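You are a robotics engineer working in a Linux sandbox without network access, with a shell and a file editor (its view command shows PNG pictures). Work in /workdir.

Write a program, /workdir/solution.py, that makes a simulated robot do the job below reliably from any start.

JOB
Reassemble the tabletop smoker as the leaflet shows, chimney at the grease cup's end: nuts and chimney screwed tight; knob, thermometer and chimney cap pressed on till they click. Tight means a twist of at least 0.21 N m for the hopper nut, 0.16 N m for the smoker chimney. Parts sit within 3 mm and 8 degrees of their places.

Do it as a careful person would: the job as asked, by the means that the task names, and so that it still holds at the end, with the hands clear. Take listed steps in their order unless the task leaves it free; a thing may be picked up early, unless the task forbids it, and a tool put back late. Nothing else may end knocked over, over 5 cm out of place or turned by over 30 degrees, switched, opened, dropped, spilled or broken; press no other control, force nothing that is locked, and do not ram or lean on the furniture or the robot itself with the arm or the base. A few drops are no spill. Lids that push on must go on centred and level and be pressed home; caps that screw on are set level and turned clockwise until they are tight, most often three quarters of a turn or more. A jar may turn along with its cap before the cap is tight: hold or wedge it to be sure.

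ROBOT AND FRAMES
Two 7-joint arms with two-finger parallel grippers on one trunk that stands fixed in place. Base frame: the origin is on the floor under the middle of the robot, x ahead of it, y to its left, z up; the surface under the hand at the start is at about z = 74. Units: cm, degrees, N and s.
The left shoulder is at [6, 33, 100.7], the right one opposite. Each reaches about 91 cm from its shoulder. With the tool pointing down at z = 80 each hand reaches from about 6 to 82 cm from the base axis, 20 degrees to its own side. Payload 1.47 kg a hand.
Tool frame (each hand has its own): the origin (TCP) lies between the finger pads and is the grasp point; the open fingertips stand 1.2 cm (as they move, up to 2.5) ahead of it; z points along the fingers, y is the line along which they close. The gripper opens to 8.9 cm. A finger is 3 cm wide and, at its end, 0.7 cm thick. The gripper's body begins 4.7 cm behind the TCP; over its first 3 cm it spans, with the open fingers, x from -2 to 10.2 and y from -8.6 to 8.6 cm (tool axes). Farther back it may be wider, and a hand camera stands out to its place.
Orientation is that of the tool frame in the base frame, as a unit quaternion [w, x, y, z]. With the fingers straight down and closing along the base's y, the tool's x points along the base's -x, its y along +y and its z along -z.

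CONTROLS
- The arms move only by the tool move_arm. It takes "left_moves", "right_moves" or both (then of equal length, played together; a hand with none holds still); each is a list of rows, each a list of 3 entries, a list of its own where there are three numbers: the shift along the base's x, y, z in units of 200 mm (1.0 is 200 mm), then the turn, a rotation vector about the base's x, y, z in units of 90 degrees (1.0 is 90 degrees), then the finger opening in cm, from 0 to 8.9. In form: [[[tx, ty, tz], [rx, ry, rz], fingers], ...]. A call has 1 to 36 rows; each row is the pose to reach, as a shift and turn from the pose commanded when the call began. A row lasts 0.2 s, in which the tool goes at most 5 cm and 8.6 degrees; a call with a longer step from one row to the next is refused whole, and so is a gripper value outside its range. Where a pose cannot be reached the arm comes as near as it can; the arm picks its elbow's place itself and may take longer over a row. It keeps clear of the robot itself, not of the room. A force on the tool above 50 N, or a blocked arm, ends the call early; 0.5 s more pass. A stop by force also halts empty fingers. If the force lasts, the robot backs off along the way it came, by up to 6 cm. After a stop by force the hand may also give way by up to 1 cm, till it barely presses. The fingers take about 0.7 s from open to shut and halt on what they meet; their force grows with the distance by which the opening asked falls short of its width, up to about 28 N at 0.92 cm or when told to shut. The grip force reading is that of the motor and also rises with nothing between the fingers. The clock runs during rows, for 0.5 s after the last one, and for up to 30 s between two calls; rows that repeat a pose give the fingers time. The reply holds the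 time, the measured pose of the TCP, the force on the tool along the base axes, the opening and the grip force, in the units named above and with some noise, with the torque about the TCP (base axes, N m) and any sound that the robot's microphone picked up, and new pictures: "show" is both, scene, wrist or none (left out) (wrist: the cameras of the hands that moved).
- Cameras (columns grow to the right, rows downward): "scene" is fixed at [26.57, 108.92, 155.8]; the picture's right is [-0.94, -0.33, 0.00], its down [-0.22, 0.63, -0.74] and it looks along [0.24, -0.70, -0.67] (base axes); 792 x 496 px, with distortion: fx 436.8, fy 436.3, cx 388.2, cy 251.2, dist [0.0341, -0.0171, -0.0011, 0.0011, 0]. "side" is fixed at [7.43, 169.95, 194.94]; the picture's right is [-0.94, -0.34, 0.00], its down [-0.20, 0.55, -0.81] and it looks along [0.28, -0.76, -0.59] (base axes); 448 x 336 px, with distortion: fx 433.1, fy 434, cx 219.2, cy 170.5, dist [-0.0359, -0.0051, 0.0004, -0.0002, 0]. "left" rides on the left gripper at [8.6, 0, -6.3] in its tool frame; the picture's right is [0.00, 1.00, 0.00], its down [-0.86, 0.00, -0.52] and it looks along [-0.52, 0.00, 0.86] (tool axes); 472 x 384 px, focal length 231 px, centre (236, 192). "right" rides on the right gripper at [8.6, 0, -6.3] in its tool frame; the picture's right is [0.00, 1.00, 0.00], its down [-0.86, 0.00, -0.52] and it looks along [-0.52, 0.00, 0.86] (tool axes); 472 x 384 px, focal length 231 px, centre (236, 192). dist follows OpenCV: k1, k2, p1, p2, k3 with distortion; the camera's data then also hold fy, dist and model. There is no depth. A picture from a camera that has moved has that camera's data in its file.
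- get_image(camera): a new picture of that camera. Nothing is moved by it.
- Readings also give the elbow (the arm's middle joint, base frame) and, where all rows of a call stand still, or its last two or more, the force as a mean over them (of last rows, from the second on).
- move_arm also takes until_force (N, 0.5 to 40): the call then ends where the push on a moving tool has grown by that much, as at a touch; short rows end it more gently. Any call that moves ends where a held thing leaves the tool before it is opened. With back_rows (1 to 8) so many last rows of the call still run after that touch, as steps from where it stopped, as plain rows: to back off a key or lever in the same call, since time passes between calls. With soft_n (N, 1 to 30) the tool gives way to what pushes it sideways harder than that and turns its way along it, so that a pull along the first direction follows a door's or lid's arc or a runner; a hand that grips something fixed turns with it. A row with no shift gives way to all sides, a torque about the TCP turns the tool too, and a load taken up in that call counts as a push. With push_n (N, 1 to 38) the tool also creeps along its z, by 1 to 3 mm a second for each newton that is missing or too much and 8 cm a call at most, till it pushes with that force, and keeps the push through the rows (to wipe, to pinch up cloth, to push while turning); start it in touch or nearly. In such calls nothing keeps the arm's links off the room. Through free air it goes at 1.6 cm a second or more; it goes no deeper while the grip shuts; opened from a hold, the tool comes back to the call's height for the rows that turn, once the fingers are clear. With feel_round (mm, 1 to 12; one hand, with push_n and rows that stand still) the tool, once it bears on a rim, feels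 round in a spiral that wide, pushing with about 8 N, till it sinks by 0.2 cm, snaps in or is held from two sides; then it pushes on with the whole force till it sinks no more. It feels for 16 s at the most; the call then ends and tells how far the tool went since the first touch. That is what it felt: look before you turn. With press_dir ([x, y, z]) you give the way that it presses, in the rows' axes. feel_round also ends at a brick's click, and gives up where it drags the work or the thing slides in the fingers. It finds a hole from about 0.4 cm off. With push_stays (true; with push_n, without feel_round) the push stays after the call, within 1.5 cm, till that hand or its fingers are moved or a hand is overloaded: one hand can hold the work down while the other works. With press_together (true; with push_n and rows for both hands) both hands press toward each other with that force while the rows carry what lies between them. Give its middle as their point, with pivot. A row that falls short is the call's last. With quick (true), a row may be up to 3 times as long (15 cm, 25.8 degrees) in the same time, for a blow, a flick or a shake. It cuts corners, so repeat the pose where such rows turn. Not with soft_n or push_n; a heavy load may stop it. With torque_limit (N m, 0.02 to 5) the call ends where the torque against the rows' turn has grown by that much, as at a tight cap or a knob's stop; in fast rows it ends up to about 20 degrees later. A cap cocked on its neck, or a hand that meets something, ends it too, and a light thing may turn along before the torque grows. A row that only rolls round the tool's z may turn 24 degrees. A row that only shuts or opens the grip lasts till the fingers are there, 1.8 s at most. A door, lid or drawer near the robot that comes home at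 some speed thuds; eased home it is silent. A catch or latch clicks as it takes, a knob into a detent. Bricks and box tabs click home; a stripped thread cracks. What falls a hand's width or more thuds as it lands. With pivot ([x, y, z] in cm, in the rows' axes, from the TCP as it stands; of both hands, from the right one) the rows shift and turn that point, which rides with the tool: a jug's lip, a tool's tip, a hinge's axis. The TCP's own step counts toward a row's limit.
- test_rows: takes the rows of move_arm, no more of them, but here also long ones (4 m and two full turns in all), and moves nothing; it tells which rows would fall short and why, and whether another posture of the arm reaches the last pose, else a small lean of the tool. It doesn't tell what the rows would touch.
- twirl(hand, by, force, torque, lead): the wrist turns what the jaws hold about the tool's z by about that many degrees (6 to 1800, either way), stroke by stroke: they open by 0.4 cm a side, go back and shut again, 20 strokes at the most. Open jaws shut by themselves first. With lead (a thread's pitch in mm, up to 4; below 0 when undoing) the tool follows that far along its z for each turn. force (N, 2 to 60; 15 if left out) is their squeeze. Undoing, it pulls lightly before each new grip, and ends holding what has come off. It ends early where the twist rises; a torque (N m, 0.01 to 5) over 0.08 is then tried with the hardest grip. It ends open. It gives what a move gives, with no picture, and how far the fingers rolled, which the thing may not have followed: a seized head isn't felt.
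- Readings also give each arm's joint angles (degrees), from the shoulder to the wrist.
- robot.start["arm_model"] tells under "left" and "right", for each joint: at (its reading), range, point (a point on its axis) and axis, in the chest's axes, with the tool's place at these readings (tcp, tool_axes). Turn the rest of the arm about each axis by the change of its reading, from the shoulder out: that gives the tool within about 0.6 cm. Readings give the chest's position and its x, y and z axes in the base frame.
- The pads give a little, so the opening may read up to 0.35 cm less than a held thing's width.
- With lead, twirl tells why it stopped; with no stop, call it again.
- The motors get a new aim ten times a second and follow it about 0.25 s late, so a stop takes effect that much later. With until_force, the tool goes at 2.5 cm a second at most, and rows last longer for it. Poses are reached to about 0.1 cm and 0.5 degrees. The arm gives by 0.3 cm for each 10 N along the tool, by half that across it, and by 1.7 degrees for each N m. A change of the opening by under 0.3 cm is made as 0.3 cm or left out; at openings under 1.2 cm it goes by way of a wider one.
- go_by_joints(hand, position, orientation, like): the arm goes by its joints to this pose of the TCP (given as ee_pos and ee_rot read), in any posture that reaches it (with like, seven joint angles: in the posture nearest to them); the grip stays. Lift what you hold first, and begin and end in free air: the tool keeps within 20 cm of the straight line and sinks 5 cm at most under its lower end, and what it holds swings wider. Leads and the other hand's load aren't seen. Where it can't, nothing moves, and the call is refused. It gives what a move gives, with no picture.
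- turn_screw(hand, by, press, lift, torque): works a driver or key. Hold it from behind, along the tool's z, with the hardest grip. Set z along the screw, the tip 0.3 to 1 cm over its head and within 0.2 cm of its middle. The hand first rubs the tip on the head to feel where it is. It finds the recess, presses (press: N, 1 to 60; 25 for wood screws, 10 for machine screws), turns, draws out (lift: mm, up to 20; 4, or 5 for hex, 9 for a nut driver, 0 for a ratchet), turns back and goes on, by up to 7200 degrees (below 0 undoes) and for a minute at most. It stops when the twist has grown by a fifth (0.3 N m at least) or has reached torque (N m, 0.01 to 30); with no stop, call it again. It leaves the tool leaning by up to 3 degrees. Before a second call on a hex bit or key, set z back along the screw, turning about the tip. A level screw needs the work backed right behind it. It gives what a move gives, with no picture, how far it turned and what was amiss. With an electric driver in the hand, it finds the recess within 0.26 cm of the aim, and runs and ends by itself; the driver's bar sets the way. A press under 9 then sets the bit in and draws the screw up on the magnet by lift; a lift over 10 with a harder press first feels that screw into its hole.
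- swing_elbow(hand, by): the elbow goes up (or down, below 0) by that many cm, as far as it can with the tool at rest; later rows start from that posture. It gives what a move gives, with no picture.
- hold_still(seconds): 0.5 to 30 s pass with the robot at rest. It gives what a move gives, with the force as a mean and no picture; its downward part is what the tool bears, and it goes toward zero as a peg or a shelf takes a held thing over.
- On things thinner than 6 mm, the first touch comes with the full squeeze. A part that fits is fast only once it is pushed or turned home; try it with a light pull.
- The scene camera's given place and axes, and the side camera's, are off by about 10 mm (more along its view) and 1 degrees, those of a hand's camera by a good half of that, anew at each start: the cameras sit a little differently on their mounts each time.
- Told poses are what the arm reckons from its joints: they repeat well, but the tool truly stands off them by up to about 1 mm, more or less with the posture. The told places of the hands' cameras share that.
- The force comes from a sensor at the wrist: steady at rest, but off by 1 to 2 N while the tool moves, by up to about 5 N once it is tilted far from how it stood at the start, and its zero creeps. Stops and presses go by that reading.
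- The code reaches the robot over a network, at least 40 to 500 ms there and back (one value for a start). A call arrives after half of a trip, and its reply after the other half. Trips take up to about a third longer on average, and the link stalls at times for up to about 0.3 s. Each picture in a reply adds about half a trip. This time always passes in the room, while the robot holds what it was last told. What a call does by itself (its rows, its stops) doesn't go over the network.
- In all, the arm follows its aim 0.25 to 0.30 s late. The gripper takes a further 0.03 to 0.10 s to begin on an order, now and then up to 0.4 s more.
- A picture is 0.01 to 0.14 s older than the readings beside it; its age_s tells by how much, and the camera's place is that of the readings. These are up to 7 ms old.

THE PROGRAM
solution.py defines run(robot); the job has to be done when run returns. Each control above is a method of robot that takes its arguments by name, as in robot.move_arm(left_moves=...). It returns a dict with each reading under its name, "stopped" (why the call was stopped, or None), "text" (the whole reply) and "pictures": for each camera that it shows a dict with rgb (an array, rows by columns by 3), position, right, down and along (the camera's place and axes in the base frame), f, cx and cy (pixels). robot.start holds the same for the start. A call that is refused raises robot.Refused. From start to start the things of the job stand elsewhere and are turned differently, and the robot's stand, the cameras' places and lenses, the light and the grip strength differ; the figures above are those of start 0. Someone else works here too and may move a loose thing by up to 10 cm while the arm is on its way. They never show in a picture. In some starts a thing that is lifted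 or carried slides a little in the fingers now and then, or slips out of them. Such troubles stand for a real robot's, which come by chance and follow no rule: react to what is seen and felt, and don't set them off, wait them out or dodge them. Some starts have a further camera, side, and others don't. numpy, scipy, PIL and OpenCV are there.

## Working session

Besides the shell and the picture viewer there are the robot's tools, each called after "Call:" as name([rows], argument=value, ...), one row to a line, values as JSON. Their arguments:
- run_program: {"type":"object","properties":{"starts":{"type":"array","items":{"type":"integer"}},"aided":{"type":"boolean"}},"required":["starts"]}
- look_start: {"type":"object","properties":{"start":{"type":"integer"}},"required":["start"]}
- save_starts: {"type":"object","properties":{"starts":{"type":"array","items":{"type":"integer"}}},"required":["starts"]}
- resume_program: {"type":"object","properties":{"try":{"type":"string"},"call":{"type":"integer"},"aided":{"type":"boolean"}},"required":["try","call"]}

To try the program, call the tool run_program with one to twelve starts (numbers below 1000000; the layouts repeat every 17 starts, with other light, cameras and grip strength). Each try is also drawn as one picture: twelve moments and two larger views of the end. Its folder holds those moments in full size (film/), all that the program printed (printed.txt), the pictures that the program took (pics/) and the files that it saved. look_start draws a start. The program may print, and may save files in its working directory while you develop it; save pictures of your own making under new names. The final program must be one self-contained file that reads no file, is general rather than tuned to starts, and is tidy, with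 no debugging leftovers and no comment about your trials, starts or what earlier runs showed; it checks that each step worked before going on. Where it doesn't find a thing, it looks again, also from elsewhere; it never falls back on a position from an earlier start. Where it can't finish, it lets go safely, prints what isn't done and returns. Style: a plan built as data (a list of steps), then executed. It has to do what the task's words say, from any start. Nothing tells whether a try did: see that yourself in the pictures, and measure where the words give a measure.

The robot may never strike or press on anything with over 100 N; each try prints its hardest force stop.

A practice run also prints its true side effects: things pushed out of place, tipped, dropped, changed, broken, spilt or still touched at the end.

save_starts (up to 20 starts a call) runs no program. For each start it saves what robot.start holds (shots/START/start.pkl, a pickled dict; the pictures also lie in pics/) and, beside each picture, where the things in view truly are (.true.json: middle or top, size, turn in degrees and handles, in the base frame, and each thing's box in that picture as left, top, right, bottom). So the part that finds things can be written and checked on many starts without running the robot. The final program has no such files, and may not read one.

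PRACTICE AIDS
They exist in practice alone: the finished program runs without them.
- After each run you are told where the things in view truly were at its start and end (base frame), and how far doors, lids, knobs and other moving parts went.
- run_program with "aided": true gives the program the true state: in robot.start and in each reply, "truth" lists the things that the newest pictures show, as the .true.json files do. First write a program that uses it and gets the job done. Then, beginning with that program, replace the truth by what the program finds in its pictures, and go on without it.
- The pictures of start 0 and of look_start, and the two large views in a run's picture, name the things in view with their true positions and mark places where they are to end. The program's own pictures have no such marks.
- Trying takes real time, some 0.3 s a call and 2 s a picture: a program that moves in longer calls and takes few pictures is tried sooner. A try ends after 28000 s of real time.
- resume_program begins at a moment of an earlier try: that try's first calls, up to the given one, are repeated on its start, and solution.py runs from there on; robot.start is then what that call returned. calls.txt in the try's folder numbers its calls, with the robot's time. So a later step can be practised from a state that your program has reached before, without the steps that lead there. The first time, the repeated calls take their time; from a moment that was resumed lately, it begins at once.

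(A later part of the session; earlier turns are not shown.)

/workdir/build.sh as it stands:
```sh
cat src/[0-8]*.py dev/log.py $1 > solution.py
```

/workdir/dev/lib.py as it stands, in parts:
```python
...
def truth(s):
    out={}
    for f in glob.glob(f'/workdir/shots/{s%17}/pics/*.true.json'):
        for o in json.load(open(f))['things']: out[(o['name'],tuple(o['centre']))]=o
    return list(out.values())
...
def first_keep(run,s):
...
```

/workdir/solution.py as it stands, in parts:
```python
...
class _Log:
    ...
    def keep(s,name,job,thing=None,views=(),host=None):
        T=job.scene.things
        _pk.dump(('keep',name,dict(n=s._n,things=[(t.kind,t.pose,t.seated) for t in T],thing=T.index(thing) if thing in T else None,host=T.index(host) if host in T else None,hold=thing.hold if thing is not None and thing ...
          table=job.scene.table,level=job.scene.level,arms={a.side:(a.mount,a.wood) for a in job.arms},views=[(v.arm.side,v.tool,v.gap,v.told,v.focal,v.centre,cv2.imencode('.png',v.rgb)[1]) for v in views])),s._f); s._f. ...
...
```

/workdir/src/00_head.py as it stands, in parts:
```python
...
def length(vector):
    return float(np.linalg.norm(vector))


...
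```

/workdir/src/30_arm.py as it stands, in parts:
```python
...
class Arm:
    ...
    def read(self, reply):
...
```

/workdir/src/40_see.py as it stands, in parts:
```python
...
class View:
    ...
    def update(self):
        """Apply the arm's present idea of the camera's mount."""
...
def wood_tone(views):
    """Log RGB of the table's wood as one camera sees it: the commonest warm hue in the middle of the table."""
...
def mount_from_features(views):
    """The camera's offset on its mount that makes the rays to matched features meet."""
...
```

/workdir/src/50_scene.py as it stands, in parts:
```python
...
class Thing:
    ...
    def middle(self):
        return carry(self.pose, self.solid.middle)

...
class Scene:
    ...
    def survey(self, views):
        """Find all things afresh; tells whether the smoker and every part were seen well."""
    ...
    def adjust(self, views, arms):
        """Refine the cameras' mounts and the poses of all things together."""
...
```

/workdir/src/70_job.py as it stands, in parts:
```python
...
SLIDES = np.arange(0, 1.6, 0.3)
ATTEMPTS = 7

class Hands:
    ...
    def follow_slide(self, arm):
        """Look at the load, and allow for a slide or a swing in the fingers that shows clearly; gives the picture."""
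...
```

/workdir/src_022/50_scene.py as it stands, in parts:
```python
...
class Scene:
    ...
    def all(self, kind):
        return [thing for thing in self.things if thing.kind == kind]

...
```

```bash
cd /workdir; export OMP_NUM_THREADS=1 OPENBLAS_NUM_THREADS=1; cat > dev/det3.py <<'EOF'
from dev.lib import *
import sys
def do(run,s,counts):
    K=first_keep(run,s)
    for h,a in K.arms.items():
        own=[v for v in K.views[:18] if v.arm is a]
        a.mount=mount_from_features(own)
        for v in K.views: v.update()
        a.wood=wood_tone(own)
    for v in K.views: v.update()
    for n in counts:
        if n>len(K.views) and n!=counts[0]: break
        t=time.time(); views=K.views[:n]; sc=Scene(); LOG.notes=[]; ok=sc.survey(views); t1=time.time()
        scores=[x for m in LOG.notes if m[0]=='FOUND' for x in m[1]]
        errs=[]
        for o in truth(s):
            k=KIND[o['name']]; ts=sc.all(k)
            if not ts: errs.append((k,np.array([99.,99]))); continue
            th=min(ts,key=lambda t:length(t.middle[:2]-o['centre'][:2])); errs.append((k,th.middle[:2]-o['centre'][:2]))
        print(s,n,'%.0fs'%(t1-t),ok,'BAD',[(k,e.round(1).tolist()) for k,e in errs if length(e)>.6],'weak',[x for x in scores if x[1]<.42],
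           [(t.kind,t.middle[:2].round().tolist()) for t in sc.things if t.kind in('chimney','cap','thermometer')],flush=True)
        if ok: break
    if '-w' in sys.argv:
        sc.adjust(views,list(K.arms.values()))
        pickle.dump(([(t.kind,t.pose) for t in sc.things],sc.table,sc.level,{h:a.mount for h,a in K.arms.items()}),open(f'/workdir/dev/scene{s}.pkl','wb'))
for s in [int(a) for a in sys.argv[2:] if a[0]!='-']: do(sys.argv[1],s,[18,23,28])
EOF
(python -m dev.det3 022 -w 84 90 80 82 86 88 > /tmp/d1.txt 2>&1 &  python -m dev.det3 022 -w 95 81 83 85 87 89 > /tmp/d2.txt 2>&1; wait); cat /tmp/d1.txt /tmp/d2.txt
```

```text
84 18 92s False BAD [] weak [('hood', 0.25), ('pan', 0.41), ('baffle', 0.37), ('cradle', 0.37), ('fan', 0.39), ('plate', 0.39), ('pot', 0.35), ('cap', 0.31), ('chimney', 0.32), ('cup', 0.32)] [('thermometer', [84.0, -5.0]), ('cap', [60.0, 59.0]), ('chimney', [43.0, 58.0])]
84 23 87s False BAD [] weak [('hood', 0.28), ('pan', 0.41), ('baffle', 0.37), ('fan', 0.39), ('plate', 0.39), ('pot', 0.35), ('cap', 0.31), ('chimney', 0.32), ('cup', 0.32)] [('thermometer', [84.0, -5.0]), ('cap', [60.0, 59.0]), ('chimney', [43.0, 58.0])]
90 18 47s True BAD [] weak [] [('cap', [31.0, 73.0]), ('thermometer', [68.0, 2.0]), ('chimney', [27.0, 61.0])]
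80 18 66s True BAD [] weak [('stand', 0.39), ('baffle', 0.38)] [('cap', [46.0, 55.0]), ('chimney', [44.0, 43.0]), ('thermometer', [86.0, -9.0])]
82 18 63s True BAD [] weak [('smoker', 0.4), ('pan', 0.39), ('chimney', 0.41), ('thermometer', 0.4), ('pot', 0.37)] [('cap', [25.0, 60.0]), ('chimney', [45.0, 63.0]), ('thermometer', [67.0, -3.0])]
86 18 53s True BAD [] weak [] [('cap', [50.0, 69.0]), ('chimney', [39.0, 65.0]), ('thermometer', [75.0, 4.0])]
88 18 65s True BAD [] weak [('cradle', 0.41)] [('cap', [45.0, 65.0]), ('chimney', [45.0, 51.0]), ('thermometer', [83.0, 7.0])]
95 18 52s True BAD [] weak [] [('cap', [28.0, 64.0]), ('chimney', [37.0, 74.0]), ('thermometer', [73.0, 20.0])]
81 18 47s True BAD [] weak [] [('cap', [30.0, 69.0]), ('chimney', [23.0, 70.0]), ('thermometer', [65.0, 19.0])]
83 18 53s True BAD [] weak [] [('cap', [43.0, 61.0]), ('thermometer', [72.0, -4.0]), ('chimney', [29.0, 55.0])]
85 18 50s True BAD [] weak [] [('cap', [44.0, 33.0]), ('chimney', [35.0, 69.0]), ('thermometer', [78.0, 12.0])]
87 18 66s True BAD [] weak [] [('thermometer', [81.0, 18.0]), ('cap', [59.0, 74.0]), ('chimney', [47.0, 61.0])]
89 18 55s True BAD [] weak [] [('chimney', [33.0, 60.0]), ('thermometer', [73.0, 7.0]), ('cap', [62.0, 52.0])]
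```

```bash
cd /workdir; export OMP_NUM_THREADS=1 OPENBLAS_NUM_THREADS=1; grep -E '^# (TROUBLE|GAVEUP|REFINE|CHECK|SCREW|FIND)' runs/022_start84/log.txt | cut -c3-75 | sed -E 's/moved.*//' | tr '\n' ';' | cut -c1-6000; echo; cat dev/plan.py | head -40
```

```text
REFINE grate score 0.79 ;REFINE thermometer score 0.57 ;REFINE knob score 0.67 ;REFINE fan score 0.76 ;CHECK fan 0.64 [-0.01  0.05  0.  ] [0.  0.  0.2];REFINE motor score 0.61 ;CHECK motor 0.59 [-0.08  0.05  0.  ] [0.  0.  0.2];FIND auger 0.42 [125.5 -19.6  75.1] 44 True;FIND auger 0.41 [125.7 -19.7  74.9] 29 True;FIND auger 0.0 [125.7 -19.7  74.9] 29 False;FIND auger 0.0 [125.7 -19.7  74.9] 29 False;FIND auger 0.44 [ 44.9 -27.1  78.4] 77 True;REFINE auger score 0.37 ;REFINE auger score 0.41 ;REFINE auger score 0.39 ;TROUBLE the fingers did not close on the auger;FIND auger 0.35 [ 44.4 -24.6  78.1] 170 True;FIND auger 0.27 [ 44.6 -23.3  78.6] 18 True;FIND auger 0.29 [89.7 -4.3 75.4] 53 False;FIND auger 0.29 [ 43.6 -22.6  78.2] 107 True;REFINE auger score 0.40 ;REFINE auger score 0.35 ;REFINE auger score 0.35 ;TROUBLE the fingers did not close on the auger;FIND auger 0.34 [ 43.6 -22.6  77.9] 166 True;FIND auger 0.29 [ 44.3 -23.2  77.9] 144 True;FIND auger 0.28 [89.1 -3.9 76.6] 144 False;FIND auger 0.33 [ 43.7 -24.8  77.8] 8 True;REFINE auger score 0.34 ;REFINE auger score 0.39 ;REFINE auger score 0.40 ;REFINE auger score 0.37 ;REFINE auger score 0.31 ;TROUBLE the fingers did not close on the auger;FIND auger 0.35 [ 44.4 -23.1  78.2] 134 True;FIND auger 0.31 [ 44.5 -22.2  78.6] 101 True;FIND auger 0.33 [89.8 -4.9 76.4] 56 True;FIND auger 0.29 [ 43.6 -22.4  77.6] 153 True;REFINE auger score 0.45 ;REFINE auger score 0.45 ;REFINE auger score 0.36 ;REFINE auger score 0.40 ;REFINE auger score 0.36 ;TROUBLE no arm gets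 a hold of the auger;GAVEUP no arm gets a hold of the auger;REFINE hopper score 0.64 ;CHECK hopper 0.69 [0.06 0.04 0.  ] [ 0.   0.  -0.3];REFINE nut score 0.77 ;SCREW nut right span 120 tilt 30 high 0.77;REFINE nut score 0.81 ;SCREW nut right span 170 tilt 0 high 0.71;REFINE guard score 0.64 ;CHECK guard 0.64 [-0.02  0.09  0.  ] [0. 0. 0.];REFINE cover score 0.86 ;TROUBLE the cover slipped out of the fingers;CHECK cover 0.00 [0. 0. 0.] [0. 0. 0.];FIND cover 0.64 [ 54.8 -48.4  75.6] 0 False;REFINE cover score 0.61 ;CHECK cover 0.71 [0.11 0.09 0.  ] [0.  0.  0.2];REFINE cup score 0.59 ;CHECK cup 0.57 [0.02 0.03 0.  ] [0. 0. 0.];REFINE pot score 0.56 ;TROUBLE the pot slipped out of the fingers;CHECK pot 0.18 [-0.5   0.14  0.  ] [0. 0. 0.];FIND pot 0.53 [49.4 11.2 75.8] 0 False;REFINE pot score 0.46 ;CHECK pot 0.62 [ 0.02 -0.06  0.  ] [ 0.  0. -0.];REFINE plate score 0.57 ;CHECK plate 0.44 [-0.06  0.08  0.  ] [0. 0. 0.];REFINE baffle score 0.63 ;CHECK baffle 0.68 [0.03 0.07 0.  ] [0.  0.  0.1];REFINE pan score 0.57 ;CHECK pan 0.56 [-0.12 -0.1   0.  ] [0.  0.  0.1];REFINE grate score 0.76 ;TROUBLE the grate slipped out of the fingers;CHECK grate 0.00 [0. 0. 0.] [0. 0. 0.];FIND grate 0.76 [ 82.2 -56.8  75.2] 0 False;REFINE grate score 0.71 ;CHECK grate 0.71 [-0.    0.02  0.  ] [ 0.  0. -0.];REFINE grate score 0.75 ;CHECK grate 0.68 [-0.    0.06  0.  ] [ 0.   0.  -0.1];REFINE hood score 0.53 ;CHECK hood 0.66 [ 0.06 -0.05  0.  ] [0.  0.  0.1];REFINE thermometer score 0.57 ;REFINE chimney score 0.17 ;TROUBLE the chimney is not where it was;FIND chimney 0.16 [ 45.1 -22.5  79.5] 88 True;FIND chimney 0.19 [ 34.1 -10.6  75.8] 90 False;FIND chimney 0.37 [42.6 58.  75.8] 90 False;REFINE chimney score 0.37 ;REFINE chimney score 0.46 ;SCREW chimney left span 170 tilt 0 high 0.37;REFINE cap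 score 0.68 ;TROUBLE the cap slipped out of the fingers;FIND cap 0.52 [64.6 46.5 75.2] 0 False;REFINE cap score 0.61 ;

from dev.lib import *
import sys
def do(s):
    sc,arms=plan_scene(s); out=[]; t=time.time()
    job=Job.__new__(Job); job.scene=sc; job.arms=arms; parts=job.assign()
    for th in job.clear_way(parts):
        m=Router(sc,arms,th).aside(); out.append('FWD %s %s%.0f(%.0f)->%s'%(th.kind,m.arm.side[0],length(lean_of(th.plain_pose@m.grip)),m.cost,m.goal[:2,3])); th.pose=m.goal
    for step,th in zip(PLAN,parts):
        kind=step.kind; host=sc.all(step.host)[0]
        goals=[host.pose@step.seat@at(yaw=a) for a in range(0,360,20 if kind in ROUND else RESTS[kind][0][1])]; txt=kind+':'; worst=0
        for hop in range(4):
            try:
                if th.lost: raise Trouble
                m=Router(sc,arms,th).route(goals,step.rise); worst=max(worst,m.cost)
                if np.isinf(m.cost): raise Trouble
                t0=length(lean_of(th.plain_pose@m.grip))
                th.holder,th.pinch,th.grip=m.arm,m.pinch,m.grip
                m=Router(sc,arms,th).route(goals,step.rise); th.holder=None
            except Trouble: txt+='FAIL'; th.pose=goals[0]; th.holder=None; break
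            t1=length(lean_of(m.goal@m.grip)); txt+='%s%s(%.0f)'%(m.arm.side[0],'%.0f'%t0+('/%.0f'%t1 if abs(t1-t0)>3 else '') if t0>1 else '',worst); th.pose=m.goal
            if any(m.goal is g for g in goals): break
        try:
            if step.click: a,tl=Router(sc,arms,th).poke(); txt+='P%s%.0f'%(a.side[0],length(lean_of(tl))) if length(lean_of(tl))>11 else ''
            if step.thread: a,tl,sp=Router(sc,arms,th).stroke(); txt+='S%s%.0f~%d'%(a.side[0],length(lean_of(tl)),sp) if sp<150 else ''
        except Trouble: txt+='NOFASTEN'
        if len(txt)>len(kind)+7 or worst>5 or 'FAIL' in txt: out.append(txt)
    print(s,'%.0fs'%(time.time()-t),' '.join(out),flush=True)
for s in sys.argv[1:]: do(int(s))
```

```bash
cd /workdir; export OMP_NUM_THREADS=1 OPENBLAS_NUM_THREADS=1; (timeout 500 python -m dev.plan 84 90 95 > /tmp/p1.txt 2>&1 & timeout 500 python -m dev.plan 82 87 68 > /tmp/p2.txt 2>&1; wait); cut -c1-900 /tmp/p1.txt /tmp/p2.txt | tail -40
```

```text
84 23s FWD grate r58(10)->[ 84. -37.] FWD thermometer r30(9)->[ 44. -65.] nut:r14(3)Sr30~100 grate:r52(8) grate:r30(6) hood:l31(12) thermometer:r8(2)Pr14 chimney:l60/30(7)l(7) cap:l(2)Pl20
90 11s auger:r3/0(2) grate:r14(5)
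95 12s grate:r25(6) hood:l8(5) chimney:l60/30(7)l(7)
82 12s plate:l(5) chimney:l60/30(7)l(7)
87 25s FWD thermometer l14(13)->[40. 27.] auger:r7/14(4) nut:r25(5)Sr35~100 grate:r35(7) grate:r52(7) hood:l58(18) chimney:l60/30(8)l(8) cap:l8(2)Pl14
68 16s nut:r14(4)Sr35~100 grate:r46(7) hood:l38(11) thermometer:l20(8) chimney:l50/40(8)l(8)
```

```bash
cd /workdir; sed -i 's/^ATTEMPTS = 7/ATTEMPTS = 6/' src/70_job.py; cat > final.sh <<'EOF'
cat src/[0-8]*.py | grep -v '^ *LOG\.' > ${1:-solution.py}
EOF
sh final.sh /tmp/final.py; grep -n 'LOG' /tmp/final.py; python -c "import ast;ast.parse(open('/tmp/final.py').read())"; grep -n 'LOG.*follow_slide\|LOG.*self\.[a-z_]*(' src/*.py | cut -c1-160
```

```text
src/70_job.py:436:            LOG.keep("touch", self, thing, [self.follow_slide(arm)])Traceback (most recent call last):
  File "<string>", line 1, in <module>
    import ast;ast.parse(open('/tmp/final.py').read())
               ~~~~~~~~~^^^^^^^^^^^^^^^^^^^^^^^^^^^^^^
    return compile(source, filename, mode, flags,
                   _feature_version=feature_version, optimize=optimize)
  File "<unknown>", line 2211
    def touch_about():
    ^^^
IndentationError: expected an indented block after function definition on line 2209
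```

```bash
cd /workdir; python - <<'EOF'
from tools.ed import *
sub('70_job.py','''            LOG.keep("touch", self, thing, [self.follow_slide(arm)])
''','''            self.follow_slide(arm)
''')
EOF
sh final.sh /tmp/final.py; python -c "import ast;ast.parse(open('/tmp/final.py').read())"; grep -n 'LOG' src/*.py | grep -E 'LOG[^(]*\(.*(arm\.(move|stay|rise)|self\.(look|fly))' ; sh build.sh; python -c "import ast;ast.parse(open('solution.py').read())"; rm -rf src_023; cp -r src src_023; df -h /workdir | tail -1; du -sh runs
```

```text
/dev/vda        252G  9.6G   72G  12% /
7.5G	runs
```

Call:
run_program(starts=[91,92,93,94,96,97,98,99,100,101,102,103])

```text
start 91: the program ran to its end; ended at 1283 s after 590 calls; force stops 0; side effects: none; picture: runs/023_start91/film.png
truly, at the start (base frame, cm): pellet auger middle [33.7, -6.9, 75.2], turned -22.0 degrees; auger motor middle [38.1, 3.1, 76.3], turned -70.0 degrees; draft fan middle [39.4, 17.3, 76.8], turned 111.0 degrees; small pellet hopper middle [48.2, -30.9, 78.5], turned -95.0 degrees; hopper guard middle [52.8, -50.5, 75.2], turned -81.0 degrees; hopper cover middle [41.0, -46.7, 75.5], turned -92.0 degrees; fire pot middle [36.7, 28.3, 75.8], turned -61.0 degrees; burn plate middle [28.2, 11.5, 76.0], turned -24.0 degrees; heat baffle middle [35.5, 40.1, 77.1], turned -89.0 degrees; small drip pan middle [53.4, 44.7, 74.9], turned -87.0 degrees; half grate middle [71.2, -32.5, 75.2], turned -90.0 degrees; half grate middle [72.0, -50.7, 75.2], turned 124.0 degrees; grease cup middle [35.0, 10.5, 76.4], turned -90.0 degrees; smoker hood middle [79.6, 51.3, 79.5], turned 160.0 degrees; control knob middle [35.5, -56.3, 74.9], turned 10.0 degrees; hopper nut middle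 [30.1, -43.5, 74.7], turned -88.0 degrees
truly, at the end (base frame, cm): pellet auger middle [55.1, -10.5, 79.9], turned 90.0 degrees; auger motor middle [54.9, -19.4, 83.3], turned -90.0 degrees; draft fan middle [63.2, -19.3, 83.8], turned 90.0 degrees; small pellet hopper middle [55.0, -10.5, 85.9], turned -90.0 degrees; hopper cover middle [55.1, -10.4, 91.4], turned -90.0 degrees; fire pot middle [55.1, 9.0, 78.8], turned -56.0 degrees; burn plate middle [55.1, 8.9, 79.4], turned -54.0 degrees; heat baffle middle [54.9, 9.0, 80.1], turned 90.0 degrees; small drip pan middle [55.1, 9.1, 84.5], turned 90.0 degrees; half grate middle [55.0, 15.4, 86.8], turned -90.0 degrees; half grate middle [55.0, 2.6, 86.8], turned 90.0 degrees; grease cup middle [55.1, 25.7, 79.2], turned 60.0 degrees; smoker hood middle [55.2, 9.0, 92.3], turned -90.0 degrees; control knob middle [47.7, -19.3, 81.9], turned 20.0 degrees; hopper nut middle [45.8, -10.5, 89.2], turned -61.0 degrees; hopper nut middle [64.2, -10.5, 89.2], turned -158.0 degrees
The smoker is assembled.
real 2360 cpu 158

start 92: the program ran to its end; ended at 1888 s after 756 calls; force stops 0; side effects: none; picture: runs/023_start92/film.png
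truly, at the start (base frame, cm): pellet auger middle [33.5, -13.5, 76.0], turned -90.0 degrees; auger motor middle [35.9, 2.6, 76.3], turned -43.0 degrees; draft fan middle [39.0, 32.4, 76.8], turned -19.0 degrees; small pellet hopper middle [49.7, -26.6, 78.5], turned -97.0 degrees; hopper guard middle [56.9, -51.1, 75.2], turned -135.0 degrees; hopper cover middle [44.4, -42.7, 75.5], turned -89.0 degrees; fire pot middle [29.5, 28.8, 75.8], turned 48.0 degrees; burn plate middle [39.9, -13.6, 76.0], turned 95.0 degrees; heat baffle middle [34.9, 42.0, 77.1], turned -91.0 degrees; small drip pan middle [54.6, 52.7, 74.9], turned -88.0 degrees; half grate middle [76.3, -28.2, 75.2], turned -97.0 degrees; half grate middle [82.4, -47.7, 75.2], turned -19.0 degrees; grease cup middle [37.4, 15.7, 76.4], turned 157.0 degrees; smoker hood middle [80.1, 47.9, 79.5], turned -177.0 degrees; control knob middle [38.1, -52.5, 74.9], turned -78.0 degrees; hopper nut middle [29.8, -22.3, 74.7], turned 133.0 degrees
truly, at the end (base frame, cm): pellet auger middle [55.0, -5.6, 79.9], turned -90.0 degrees; auger motor middle [55.0, -14.3, 83.3], turned 90.0 degrees; draft fan middle [63.1, -14.4, 83.8], turned -90.0 degrees; small pellet hopper middle [55.1, -5.5, 85.9], turned -90.0 degrees; hopper guard middle [55.1, -5.5, 88.7], turned -91.0 degrees; hopper cover middle [55.1, -5.5, 91.4], turned -91.0 degrees; fire pot middle [55.0, 14.1, 78.8], turned 116.0 degrees; burn plate middle [55.0, 14.2, 79.4], turned 169.0 degrees; heat baffle middle [54.9, 14.1, 80.1], turned 90.0 degrees; small drip pan middle [54.9, 14.2, 84.5], turned 90.0 degrees; half grate middle [55.1, 20.5, 86.8], turned -90.0 degrees; half grate middle [54.9, 7.7, 86.8], turned 90.0 degrees; grease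 cup middle [55.1, 30.9, 79.2], turned 8.0 degrees; smoker hood middle [55.0, 14.1, 92.3], turned -89.0 degrees; control knob middle [47.7, -14.3, 81.9], turned -114.0 degrees; hopper nut middle [45.8, -5.5, 89.2], turned 120.0 degrees
Trying again: the fingers met something on their way down to the auger.
The smoker is assembled.
real 3310 cpu 355

start 93: the program ran to its end; ended at 1504 s after 609 calls; force stops 0; side effects: none; picture: runs/023_start93/film.png
truly, at the start (base frame, cm): pellet auger middle [35.1, -10.7, 75.5], turned 175.0 degrees; auger motor middle [37.8, 1.0, 76.3], turned -56.0 degrees; draft fan middle [44.6, -17.4, 76.8], turned -11.0 degrees; small pellet hopper middle [53.5, -27.0, 78.5], turned -90.0 degrees; hopper guard middle [61.6, -40.8, 75.2], turned 89.0 degrees; hopper cover middle [49.4, -41.5, 75.5], turned -65.0 degrees; fire pot middle [40.8, 29.8, 75.8], turned 94.0 degrees; burn plate middle [31.3, 14.6, 76.0], turned 71.0 degrees; heat baffle middle [39.1, 44.0, 77.1], turned 14.0 degrees; small drip pan middle [57.7, 50.3, 74.9], turned -82.0 degrees; half grate middle [77.6, -26.7, 75.2], turned -94.0 degrees; half grate middle [80.1, -46.0, 75.2], turned -40.0 degrees; grease cup middle [39.7, 20.6, 76.4], turned -107.0 degrees; smoker hood middle [84.2, 49.8, 79.5], turned -173.0 degrees; control knob middle [50.0, -55.4, 74.9], turned -96.0 degrees; hopper nut middle [35.1, -27.0, 74.7], turned -42.0 degrees
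truly, at the end (base frame, cm): pellet auger middle [60.0, -5.4, 79.9], turned -90.0 degrees; auger motor middle [60.0, -14.3, 83.3], turned -90.0 degrees; draft fan middle [68.2, -14.4, 83.8], turned 90.0 degrees; small pellet hopper middle [60.1, -5.4, 85.9], turned -90.0 degrees; hopper guard middle [60.2, -5.3, 88.7], turned 90.0 degrees; hopper cover middle [60.2, -5.4, 91.4], turned -90.0 degrees; fire pot middle [60.0, 13.9, 78.8], turned 24.0 degrees; burn plate middle [60.0, 13.9, 79.4], turned 43.0 degrees; heat baffle middle [60.0, 14.0, 80.1], turned -90.0 degrees; small drip pan middle [59.9, 14.1, 84.5], turned 90.0 degrees; half grate middle [60.2, 20.4, 86.8], turned -90.0 degrees; half grate middle [60.0, 7.7, 86.8], turned -90.0 degrees; grease cup middle [60.0, 30.9, 79.2], turned 42.0 degrees; smoker hood middle [59.9, 14.1, 92.3], turned -90.0 degrees; control knob middle [52.7, -14.3, 81.9], turned -26.0 degrees; hopper nut middle [50.8, -5.5, 89.2], turned -53.0 degrees
The smoker is assembled.
real 2579 cpu 191

start 94: the program ran to its end; ended at 1449 s after 623 calls; force stops 0; side effects: none; picture: runs/023_start94/film.png
truly, at the start (base frame, cm): pellet auger middle [33.5, -13.5, 76.0], turned -90.0 degrees; auger motor middle [34.4, 1.3, 76.3], turned 59.0 degrees; draft fan middle [39.9, -8.1, 76.8], turned 138.0 degrees; small pellet hopper middle [51.0, -28.3, 78.5], turned -81.0 degrees; hopper guard middle [59.9, -47.4, 75.2], turned -78.0 degrees; hopper cover middle [39.3, -49.0, 75.5], turned 129.0 degrees; fire pot middle [32.2, 30.9, 75.8], turned -96.0 degrees; burn plate middle [35.9, 20.6, 76.0], turned -124.0 degrees; heat baffle middle [33.7, 43.3, 77.1], turned -91.0 degrees; small drip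 pan middle [50.4, 48.3, 74.9], turned -91.0 degrees; half grate middle [78.7, -25.4, 75.2], turned -95.0 degrees; half grate middle [76.6, -42.4, 75.2], turned -86.0 degrees; grease cup middle [33.2, 11.5, 76.4], turned 71.0 degrees; smoker hood middle [75.9, 57.0, 79.5], turned 116.0 degrees; control knob middle [28.2, -35.4, 74.9], turned -50.0 degrees; hopper nut middle [29.1, -28.7, 74.7], turned -58.0 degrees
truly, at the end (base frame, cm): pellet auger middle [55.1, -5.4, 79.9], turned -90.0 degrees; auger motor middle [54.9, -14.3, 83.3], turned 90.0 degrees; draft fan middle [63.1, -14.3, 83.8], turned -90.0 degrees; small pellet hopper middle [55.0, -5.5, 85.9], turned -90.0 degrees; hopper cover middle [55.0, -5.5, 91.4], turned -90.0 degrees; fire pot middle [55.0, 14.0, 78.8], turned -106.0 degrees; burn plate middle [55.1, 13.9, 79.4], turned -158.0 degrees; heat baffle middle [55.1, 13.9, 80.1], turned 90.0 degrees; small drip pan middle [55.1, 14.1, 84.5], turned 90.0 degrees; half grate middle [55.1, 20.3, 86.8], turned -90.0 degrees; half grate middle [55.1, 7.7, 86.8], turned -90.0 degrees; grease cup middle [54.9, 30.7, 79.2], turned -159.0 degrees; smoker hood middle [55.1, 13.9, 92.3], turned -90.0 degrees; hopper nut middle [45.8, -5.5, 89.2], turned -71.0 degrees; hopper nut middle [64.2, -5.5, 89.2], turned 33.0 degrees; smoker chimney middle [56.3, 23.1, 97.8], turned -79.0 degrees
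Trying again: the plate slipped out of the fingers.
Trying again: the chimney slipped out of the fingers.
The smoker is assembled.
real 2543 cpu 175

start 96: the program ran to its end; ended at 1504 s after 623 calls; force stops 0; side effects: none; picture: runs/023_start96/film.png
truly, at the start (base frame, cm): pellet auger middle [32.4, -9.7, 75.2], turned 70.0 degrees; auger motor middle [43.2, -0.8, 76.3], turned 93.0 degrees; draft fan middle [31.6, 4.4, 76.8], turned -104.0 degrees; small pellet hopper middle [52.8, -30.3, 78.5], turned -91.0 degrees; hopper guard middle [61.1, -54.5, 75.2], turned -68.0 degrees; hopper cover middle [46.9, -50.5, 75.5], turned -86.0 degrees; fire pot middle [39.3, 25.9, 75.8], turned 160.0 degrees; burn plate middle [37.8, 16.6, 76.0], turned 62.0 degrees; heat baffle middle [36.9, 39.5, 77.1], turned -91.0 degrees; small drip pan middle [58.0, 43.2, 74.9], turned -90.0 degrees; half grate middle [74.8, -34.8, 75.2], turned -89.0 degrees; half grate middle [80.7, -51.1, 75.2], turned -92.0 degrees; grease cup middle [39.8, 7.3, 76.4], turned -14.0 degrees; smoker hood middle [83.5, 50.5, 79.5], turned -55.0 degrees; control knob middle [43.5, -11.5, 74.9], turned 123.0 degrees; hopper nut middle [37.7, -30.0, 74.7], turned -130.0 degrees
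truly, at the end (base frame, cm): pellet auger middle [60.1, -10.5, 79.9], turned 90.0 degrees; auger motor middle [60.0, -19.2, 83.3], turned 90.0 degrees; draft fan middle [68.3, -19.3, 83.8], turned -90.0 degrees; small pellet hopper middle [60.0, -10.4, 85.9], turned -90.0 degrees; hopper guard middle [60.1, -10.4, 88.7], turned -90.0 degrees; hopper cover middle [60.1, -10.4, 91.4], turned -89.0 degrees; fire pot middle [60.1, 9.0, 78.8], turned 148.0 degrees; burn plate middle [60.2, 9.0, 79.4], turned 12.0 degrees; heat baffle middle [60.0, 9.2, 80.1], turned 90.0 degrees; small drip pan middle [59.9, 9.0, 84.5], turned 90.0 degrees; half grate middle [60.0, 15.4, 86.8], turned -90.0 degrees; half grate middle [60.0, 2.6, 86.8], turned -90.0 degrees; grease cup middle [60.1, 25.8, 79.2], turned 136.0 degrees; smoker hood middle [60.0, 9.0, 92.3], turned -89.0 degrees; control knob middle [52.7, -19.3, 81.9], turned -148.0 degrees; hopper nut middle [50.8, -10.5, 89.2], turned -122.0 degrees
Trying again: the grate slipped out of the fingers.
Trying again: the grate slipped out of the fingers.
The smoker is assembled.
real 2760 cpu 340

start 97: the program ran to its end; ended at 1494 s after 672 calls; force stops 0; side effects: none; picture: runs/023_start97/film.png
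truly, at the start (base frame, cm): pellet auger middle [43.8, 12.9, 75.2], turned -98.0 degrees; auger motor middle [53.2, 13.4, 76.3], turned -154.0 degrees; draft fan middle [53.0, 5.5, 76.8], turned -103.0 degrees; small pellet hopper middle [65.6, -21.9, 78.5], turned -90.0 degrees; hopper guard middle [74.2, -40.5, 75.2], turned -69.0 degrees; hopper cover middle [58.0, -42.0, 75.5], turned 103.0 degrees; fire pot middle [54.1, 34.7, 75.8], turned -72.0 degrees; burn plate middle [44.4, 33.2, 76.0], turned 1.0 degrees; heat baffle middle [60.7, 74.9, 77.1], turned -178.0 degrees; small drip pan middle [62.2, 54.9, 74.9], turned -94.0 degrees; half grate middle [90.1, -22.0, 75.2], turned -90.0 degrees; half grate middle [91.3, -41.1, 75.2], turned 70.0 degrees; grease cup middle [52.6, 26.7, 76.4], turned -109.0 degrees; smoker hood middle [89.1, 57.4, 79.5], turned -74.0 degrees; control knob middle [45.2, -42.4, 74.9], turned -119.0 degrees; hopper nut middle [46.0, -23.4, 74.7], turned 144.0 degrees
truly, at the end (base frame, cm): pellet auger middle [70.0, -0.4, 79.9], turned -90.0 degrees; auger motor middle [70.1, -9.4, 83.3], turned -90.0 degrees; draft fan middle [78.3, -9.3, 83.8], turned -89.0 degrees; small pellet hopper middle [70.1, -0.5, 85.9], turned -89.0 degrees; hopper guard middle [70.1, -0.5, 88.7], turned -90.0 degrees; hopper cover middle [70.2, -0.5, 91.4], turned 91.0 degrees; fire pot middle [70.1, 19.0, 78.8], turned -14.0 degrees; burn plate middle [70.2, 19.1, 79.4], turned -68.0 degrees; heat baffle middle [70.1, 19.0, 80.1], turned 90.0 degrees; small drip pan middle [70.1, 19.0, 84.5], turned 90.0 degrees; half grate middle [69.9, 12.7, 86.8], turned -90.0 degrees; half grate middle [70.0, 25.3, 86.8], turned 90.0 degrees; grease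 cup middle [70.1, 35.9, 79.2], turned -160.0 degrees; smoker hood middle [70.0, 19.1, 92.3], turned -90.0 degrees; control knob middle [62.7, -9.3, 81.9], turned -48.0 degrees; hopper nut middle [79.2, -0.5, 89.2], turned 129.0 degrees
Trying again: the fingers did not close on the pot.
Trying again: the right arm does not reach that far.
The smoker is assembled.
real 2658 cpu 191

start 98: the program ran to its end; ended at 1419 s after 592 calls; force stops 0; side effects: none; picture: runs/023_start98/film.png
truly, at the start (base frame, cm): pellet auger middle [26.1, -14.3, 75.7], turned 174.0 degrees; auger motor middle [25.2, 9.0, 76.3], turned -98.0 degrees; draft fan middle [23.0, 21.3, 76.8], turned 58.0 degrees; small pellet hopper middle [42.0, -23.0, 78.5], turned -90.0 degrees; hopper guard middle [54.6, -38.1, 75.2], turned -167.0 degrees; hopper cover middle [39.2, -41.0, 75.5], turned -113.0 degrees; fire pot middle [22.7, 39.1, 75.8], turned 163.0 degrees; burn plate middle [28.9, 28.9, 76.0], turned 102.0 degrees; heat baffle middle [28.6, 54.1, 77.1], turned -78.0 degrees; small drip pan middle [46.4, 58.7, 74.9], turned -95.0 degrees; half grate middle [71.3, -20.5, 75.2], turned -180.0 degrees; half grate middle [75.4, -42.2, 75.2], turned 173.0 degrees; grease cup middle [34.1, 12.9, 76.4], turned -88.0 degrees; smoker hood middle [77.9, 56.6, 79.5], turned 37.0 degrees; control knob middle [28.4, -48.3, 74.9], turned -49.0 degrees; hopper nut middle [23.8, -21.3, 74.7], turned 166.0 degrees
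truly, at the end (base frame, cm): pellet auger middle [50.0, -0.4, 79.9], turned -90.0 degrees; auger motor middle [50.1, -9.2, 83.3], turned -90.0 degrees; draft fan middle [58.1, -9.3, 83.8], turned 90.0 degrees; small pellet hopper middle [50.1, -0.4, 85.9], turned -90.0 degrees; hopper guard middle [50.2, -0.4, 88.7], turned -90.0 degrees; hopper cover middle [50.1, -0.4, 91.4], turned -91.0 degrees; fire pot middle [49.9, 19.1, 78.8], turned -7.0 degrees; burn plate middle [50.0, 19.0, 79.4], turned 90.0 degrees; heat baffle middle [50.0, 19.0, 80.1], turned 90.0 degrees; small drip pan middle [49.9, 19.0, 84.5], turned 90.0 degrees; half grate middle [50.0, 25.4, 86.8], turned 90.0 degrees; half grate middle [50.1, 12.6, 86.8], turned -90.0 degrees; grease cup middle [50.1, 35.8, 79.2], turned 143.0 degrees; smoker hood middle [50.1, 19.1, 92.3], turned -90.0 degrees; control knob middle [42.7, -9.3, 81.9], turned 38.0 degrees; hopper nut middle [40.8, -0.5, 89.2], turned 135.0 degrees
Trying again: the knob is not where it was.
The smoker is assembled.
real 2473 cpu 152

start 99: the program ran to its end; ended at 1568 s after 589 calls; force stops 0; side effects: none; picture: runs/023_start99/film.png
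truly, at the start (base frame, cm): pellet auger middle [27.8, -6.7, 75.2], turned -11.0 degrees; auger motor middle [29.0, 2.9, 76.3], turned -84.0 degrees; draft fan middle [25.3, 11.2, 76.8], turned 27.0 degrees; small pellet hopper middle [38.8, -34.5, 78.5], turned -92.0 degrees; hopper guard middle [49.4, -54.4, 75.2], turned -90.0 degrees; hopper cover middle [35.1, -48.4, 75.5], turned 14.0 degrees; fire pot middle [31.0, 30.6, 75.8], turned -99.0 degrees; burn plate middle [24.8, 21.8, 76.0], turned 10.0 degrees; heat baffle middle [28.1, 45.9, 77.1], turned -114.0 degrees; small drip pan middle [46.4, 45.0, 74.9], turned -82.0 degrees; half grate middle [61.0, -34.0, 75.2], turned -92.0 degrees; half grate middle [70.6, -51.8, 75.2], turned 118.0 degrees; grease cup middle [32.2, 11.5, 76.4], turned 0.0 degrees; smoker hood middle [73.9, 48.9, 79.5], turned -134.0 degrees; control knob middle [33.7, -20.8, 74.9], turned 121.0 degrees; hopper nut middle [23.8, -27.0, 74.7], turned -131.0 degrees
truly, at the end (base frame, cm): pellet auger middle [50.1, -10.4, 79.9], turned 90.0 degrees; auger motor middle [49.9, -19.4, 83.3], turned -90.0 degrees; draft fan middle [58.3, -19.3, 83.8], turned 90.0 degrees; small pellet hopper middle [50.0, -10.5, 85.9], turned -90.0 degrees; hopper guard middle [50.1, -10.5, 88.7], turned -89.0 degrees; hopper cover middle [50.1, -10.6, 91.4], turned 90.0 degrees; fire pot middle [50.1, 9.0, 78.8], turned 150.0 degrees; burn plate middle [50.2, 9.0, 79.4], turned -2.0 degrees; heat baffle middle [50.1, 9.0, 80.1], turned 90.0 degrees; small drip pan middle [50.1, 9.0, 84.5], turned 90.0 degrees; half grate middle [50.0, 15.4, 86.8], turned -90.0 degrees; half grate middle [50.1, 2.7, 86.8], turned 90.0 degrees; grease cup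 middle [50.1, 25.8, 79.2], turned -31.0 degrees; smoker hood middle [50.0, 8.9, 92.3], turned -90.0 degrees; control knob middle [42.7, -19.3, 81.9], turned 171.0 degrees; hopper nut middle [40.8, -10.5, 89.2], turned -144.0 degrees
The smoker is assembled.
real 2654 cpu 163

start 100: the program ran to its end; ended at 1303 s after 332 calls; force stops 0; side effects: none; picture: runs/023_start100/film.png
truly, at the start (base frame, cm): pellet auger middle [32.3, -19.9, 75.6], turned -133.0 degrees; auger motor middle [36.4, 18.9, 76.3], turned 64.0 degrees; draft fan middle [39.7, 2.6, 76.8], turned 171.0 degrees; small pellet hopper middle [50.1, -30.7, 78.5], turned -91.0 degrees; hopper guard middle [54.4, -47.9, 75.2], turned -87.0 degrees; hopper cover middle [38.8, -47.1, 75.5], turned 145.0 degrees; fire pot middle [37.2, 33.4, 75.8], turned 25.0 degrees; burn plate middle [39.0, -5.3, 76.0], turned 128.0 degrees; heat baffle middle [39.3, 48.9, 77.1], turned -89.0 degrees; small drip pan middle [59.0, 54.8, 74.9], turned -90.0 degrees; half grate middle [72.6, -37.0, 75.2], turned -104.0 degrees; half grate middle [76.0, -55.3, 75.2], turned 87.0 degrees; grease cup middle [31.6, 4.5, 76.4], turned 29.0 degrees; smoker hood middle [84.4, 42.5, 79.5], turned -60.0 degrees; control knob middle [32.0, -58.1, 74.9], turned -118.0 degrees; hopper nut middle [29.1, -31.0, 74.7], turned 100.0 degrees
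truly, at the end (base frame, cm): pellet auger middle [32.3, -19.9, 75.6], turned -133.0 degrees; auger motor middle [36.4, 18.9, 76.3], turned 64.0 degrees; draft fan middle [39.7, 2.6, 76.8], turned 171.0 degrees; small pellet hopper middle [50.1, -30.7, 78.5], turned -91.0 degrees; hopper guard middle [54.4, -47.9, 75.2], turned -87.0 degrees; hopper cover middle [38.8, -47.1, 75.5], turned 145.0 degrees; fire pot middle [37.2, 33.4, 75.8], turned 25.0 degrees; burn plate middle [39.0, -5.3, 76.0], turned 128.0 degrees; heat baffle middle [39.3, 48.9, 77.1], turned -89.0 degrees; small drip pan middle [59.0, 54.8, 74.9], turned -90.0 degrees; half grate middle [72.6, -37.0, 75.2], turned -104.0 degrees; half grate middle [76.0, -55.3, 75.2], turned 87.0 degrees; grease cup middle [31.6, 4.5, 76.4], turned 29.0 degrees; smoker hood middle [84.4, 42.5, 79.5], turned -60.0 degrees; control knob middle [66.7, -31.7, 76.1], turned 5.0 degrees; hopper nut middle [29.1, -31.0, 74.7], turned 100.0 degrees
Trying again: the knob slipped out of the fingers.
Trying again: no arm gets a hold of the knob.
Trying again: the knob is not where it was.
Trying again: the knob is not to be found.
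Trying again: the knob is not where it was.
Stopped: the knob is not where it was. Not fitted: knob, fan, motor, auger, hopper, nut, nut, guard, cover, cup, pot, plate, baffle, pan, grate, grate, hood, thermometer, chimney, cap.
real 2305 cpu 690

start 101: the program ran to its end; ended at 1417 s after 645 calls; force stops 0; side effects: none; picture: runs/023_start101/film.png
truly, at the start (base frame, cm): pellet auger middle [43.5, -23.5, 76.0], turned -90.0 degrees; auger motor middle [43.5, -9.8, 76.3], turned -39.0 degrees; draft fan middle [40.0, 15.3, 76.8], turned -155.0 degrees; small pellet hopper middle [59.9, -38.7, 78.5], turned -89.0 degrees; hopper guard middle [67.4, -55.2, 75.2], turned -68.0 degrees; hopper cover middle [51.0, -55.5, 75.5], turned -171.0 degrees; fire pot middle [48.6, 22.0, 75.8], turned 24.0 degrees; burn plate middle [39.1, 3.7, 76.0], turned 169.0 degrees; heat baffle middle [43.8, 36.0, 77.1], turned -91.0 degrees; small drip pan middle [60.0, 41.0, 74.9], turned -90.0 degrees; half grate middle [92.8, -38.1, 75.2], turned -118.0 degrees; half grate middle [86.5, -58.6, 75.2], turned 110.0 degrees; grease cup middle [48.0, 12.6, 76.4], turned -42.0 degrees; smoker hood middle [87.3, 45.1, 79.5], turned 39.0 degrees; control knob middle [38.3, -61.1, 74.9], turned 37.0 degrees; hopper nut middle [42.3, -36.3, 74.7], turned -78.0 degrees
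truly, at the end (base frame, cm): pellet auger middle [65.0, -15.5, 79.9], turned -90.0 degrees; auger motor middle [65.1, -24.4, 83.3], turned -90.0 degrees; draft fan middle [73.2, -24.2, 83.8], turned -90.0 degrees; small pellet hopper middle [65.1, -15.5, 85.9], turned -90.0 degrees; hopper cover middle [65.0, -15.5, 91.4], turned -90.0 degrees; fire pot middle [65.1, 4.0, 78.8], turned -6.0 degrees; burn plate middle [65.2, 4.0, 79.4], turned 119.0 degrees; heat baffle middle [65.1, 4.0, 80.1], turned 90.0 degrees; small drip pan middle [65.1, 4.0, 84.5], turned 90.0 degrees; half grate middle [65.1, 10.4, 86.8], turned -90.0 degrees; half grate middle [65.0, -2.4, 86.8], turned 90.0 degrees; grease cup middle [65.1, 20.8, 79.2], turned -92.0 degrees; smoker hood middle [64.9, 4.0, 92.3], turned -90.0 degrees; control knob middle [57.7, -24.3, 81.9], turned 65.0 degrees; hopper nut middle [74.2, -15.5, 89.2], turned -91.0 degrees; hopper nut middle [55.8, -15.5, 89.2], turned 14.0 degrees
The smoker is assembled.
real 2522 cpu 162

start 102: the program ran to its end; ended at 1584 s after 644 calls; force stops 0; side effects: none; picture: runs/023_start102/film.png
truly, at the start (base frame, cm): pellet auger middle [47.4, -35.0, 75.2], turned 153.0 degrees; auger motor middle [38.9, 5.6, 76.3], turned -162.0 degrees; draft fan middle [34.5, 31.6, 76.8], turned -61.0 degrees; small pellet hopper middle [55.1, -21.6, 78.5], turned -97.0 degrees; hopper guard middle [60.6, -43.6, 75.2], turned 112.0 degrees; hopper cover middle [40.2, -46.1, 75.5], turned 168.0 degrees; fire pot middle [35.1, 40.3, 75.8], turned -143.0 degrees; burn plate middle [37.4, 24.5, 76.0], turned -95.0 degrees; heat baffle middle [36.5, 51.9, 77.1], turned -176.0 degrees; small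 drip pan middle [53.0, 56.6, 74.9], turned -86.0 degrees; half grate middle [78.4, -22.4, 75.2], turned -89.0 degrees; half grate middle [84.3, -40.6, 75.2], turned -60.0 degrees; grease cup middle [43.5, 14.3, 76.4], turned 67.0 degrees; smoker hood middle [87.6, 59.6, 79.5], turned 59.0 degrees; control knob middle [51.9, -45.6, 74.9], turned 175.0 degrees; hopper nut middle [38.8, -26.6, 74.7], turned -100.0 degrees
truly, at the end (base frame, cm): pellet auger middle [59.9, -0.4, 79.9], turned -90.0 degrees; auger motor middle [60.0, -9.4, 83.3], turned -90.0 degrees; draft fan middle [68.2, -9.3, 83.8], turned -90.0 degrees; small pellet hopper middle [60.0, -0.5, 85.9], turned -90.0 degrees; hopper guard middle [60.1, -0.5, 88.7], turned 90.0 degrees; hopper cover middle [60.0, -0.5, 91.4], turned -89.0 degrees; fire pot middle [60.0, 19.1, 78.8], turned -179.0 degrees; burn plate middle [60.1, 19.1, 79.4], turned -124.0 degrees; heat baffle middle [60.0, 19.1, 80.1], turned 90.0 degrees; small drip pan middle [60.0, 19.1, 84.5], turned 90.0 degrees; half grate middle [60.1, 12.6, 86.8], turned -90.0 degrees; half grate middle [60.0, 25.4, 86.8], turned -90.0 degrees; grease cup middle [60.1, 35.8, 79.2], turned -60.0 degrees; smoker hood middle [60.2, 19.0, 92.3], turned -90.0 degrees; control knob middle [52.7, -9.3, 81.9], turned -135.0 degrees; hopper nut middle [69.2, -0.5, 89.2], turned -129.0 degrees
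Trying again: the cover slipped out of the fingers.
Trying again: the grate slipped out of the fingers.
Trying again: the hood slipped out of the fingers.
The smoker is assembled.
real 2793 cpu 231

start 103: the program ran to its end; ended at 1655 s after 658 calls; force stops 0; side effects: none; picture: runs/023_start103/film.png
truly, at the start (base frame, cm): pellet auger middle [30.9, 0.1, 75.2], turned 106.0 degrees; auger motor middle [38.3, 5.4, 76.3], turned -118.0 degrees; draft fan middle [28.5, -13.4, 76.8], turned -159.0 degrees; small pellet hopper middle [51.1, -27.5, 78.5], turned -89.0 degrees; hopper guard middle [61.3, -41.4, 75.2], turned 14.0 degrees; hopper cover middle [44.7, -44.9, 75.5], turned 110.0 degrees; fire pot middle [35.8, 34.6, 75.8], turned 59.0 degrees; burn plate middle [28.7, 14.3, 76.0], turned -122.0 degrees; heat baffle middle [34.8, 49.5, 77.1], turned -80.0 degrees; small drip pan middle [54.7, 49.9, 74.9], turned -98.0 degrees; half grate middle [83.8, -27.6, 75.2], turned -21.0 degrees; half grate middle [78.9, -49.7, 75.2], turned 75.0 degrees; grease cup middle [31.0, 23.8, 76.4], turned -104.0 degrees; smoker hood middle [83.0, 50.4, 79.5], turned 12.0 degrees; control knob middle [30.3, -53.4, 74.9], turned 73.0 degrees; hopper nut middle [30.7, -33.8, 74.7], turned -161.0 degrees
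truly, at the end (base frame, cm): pellet auger middle [55.0, -5.4, 79.9], turned 90.0 degrees; auger motor middle [55.1, -14.4, 83.3], turned -90.0 degrees; draft fan middle [63.2, -14.3, 83.8], turned -90.0 degrees; small pellet hopper middle [55.1, -5.5, 85.9], turned -90.0 degrees; hopper guard middle [55.1, -5.5, 88.7], turned 90.0 degrees; hopper cover middle [55.2, -5.4, 91.4], turned -90.0 degrees; fire pot middle [55.0, 13.9, 78.8], turned 6.0 degrees; heat baffle middle [55.0, 13.9, 80.1], turned 90.0 degrees; small drip pan middle [55.0, 14.1, 84.5], turned 90.0 degrees; half grate middle [55.1, 7.6, 86.8], turned 90.0 degrees; half grate middle [54.9, 20.4, 86.8], turned 90.0 degrees; grease cup middle [54.9, 30.8, 79.2], turned 6.0 degrees; smoker hood middle [55.1, 13.9, 92.3], turned -90.0 degrees; control knob middle [47.7, -14.3, 81.9], turned 158.0 degrees; hopper nut middle [45.8, -5.5, 89.2], turned -157.0 degrees; hopper nut middle [64.2, -5.5, 89.2], turned -95.0 degrees
Trying again: the fingers did not close on the motor.
Trying again: the cover slipped out of the fingers.
Trying again: the chimney slipped out of the fingers.
The smoker is assembled.
real 2701 cpu 181
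```

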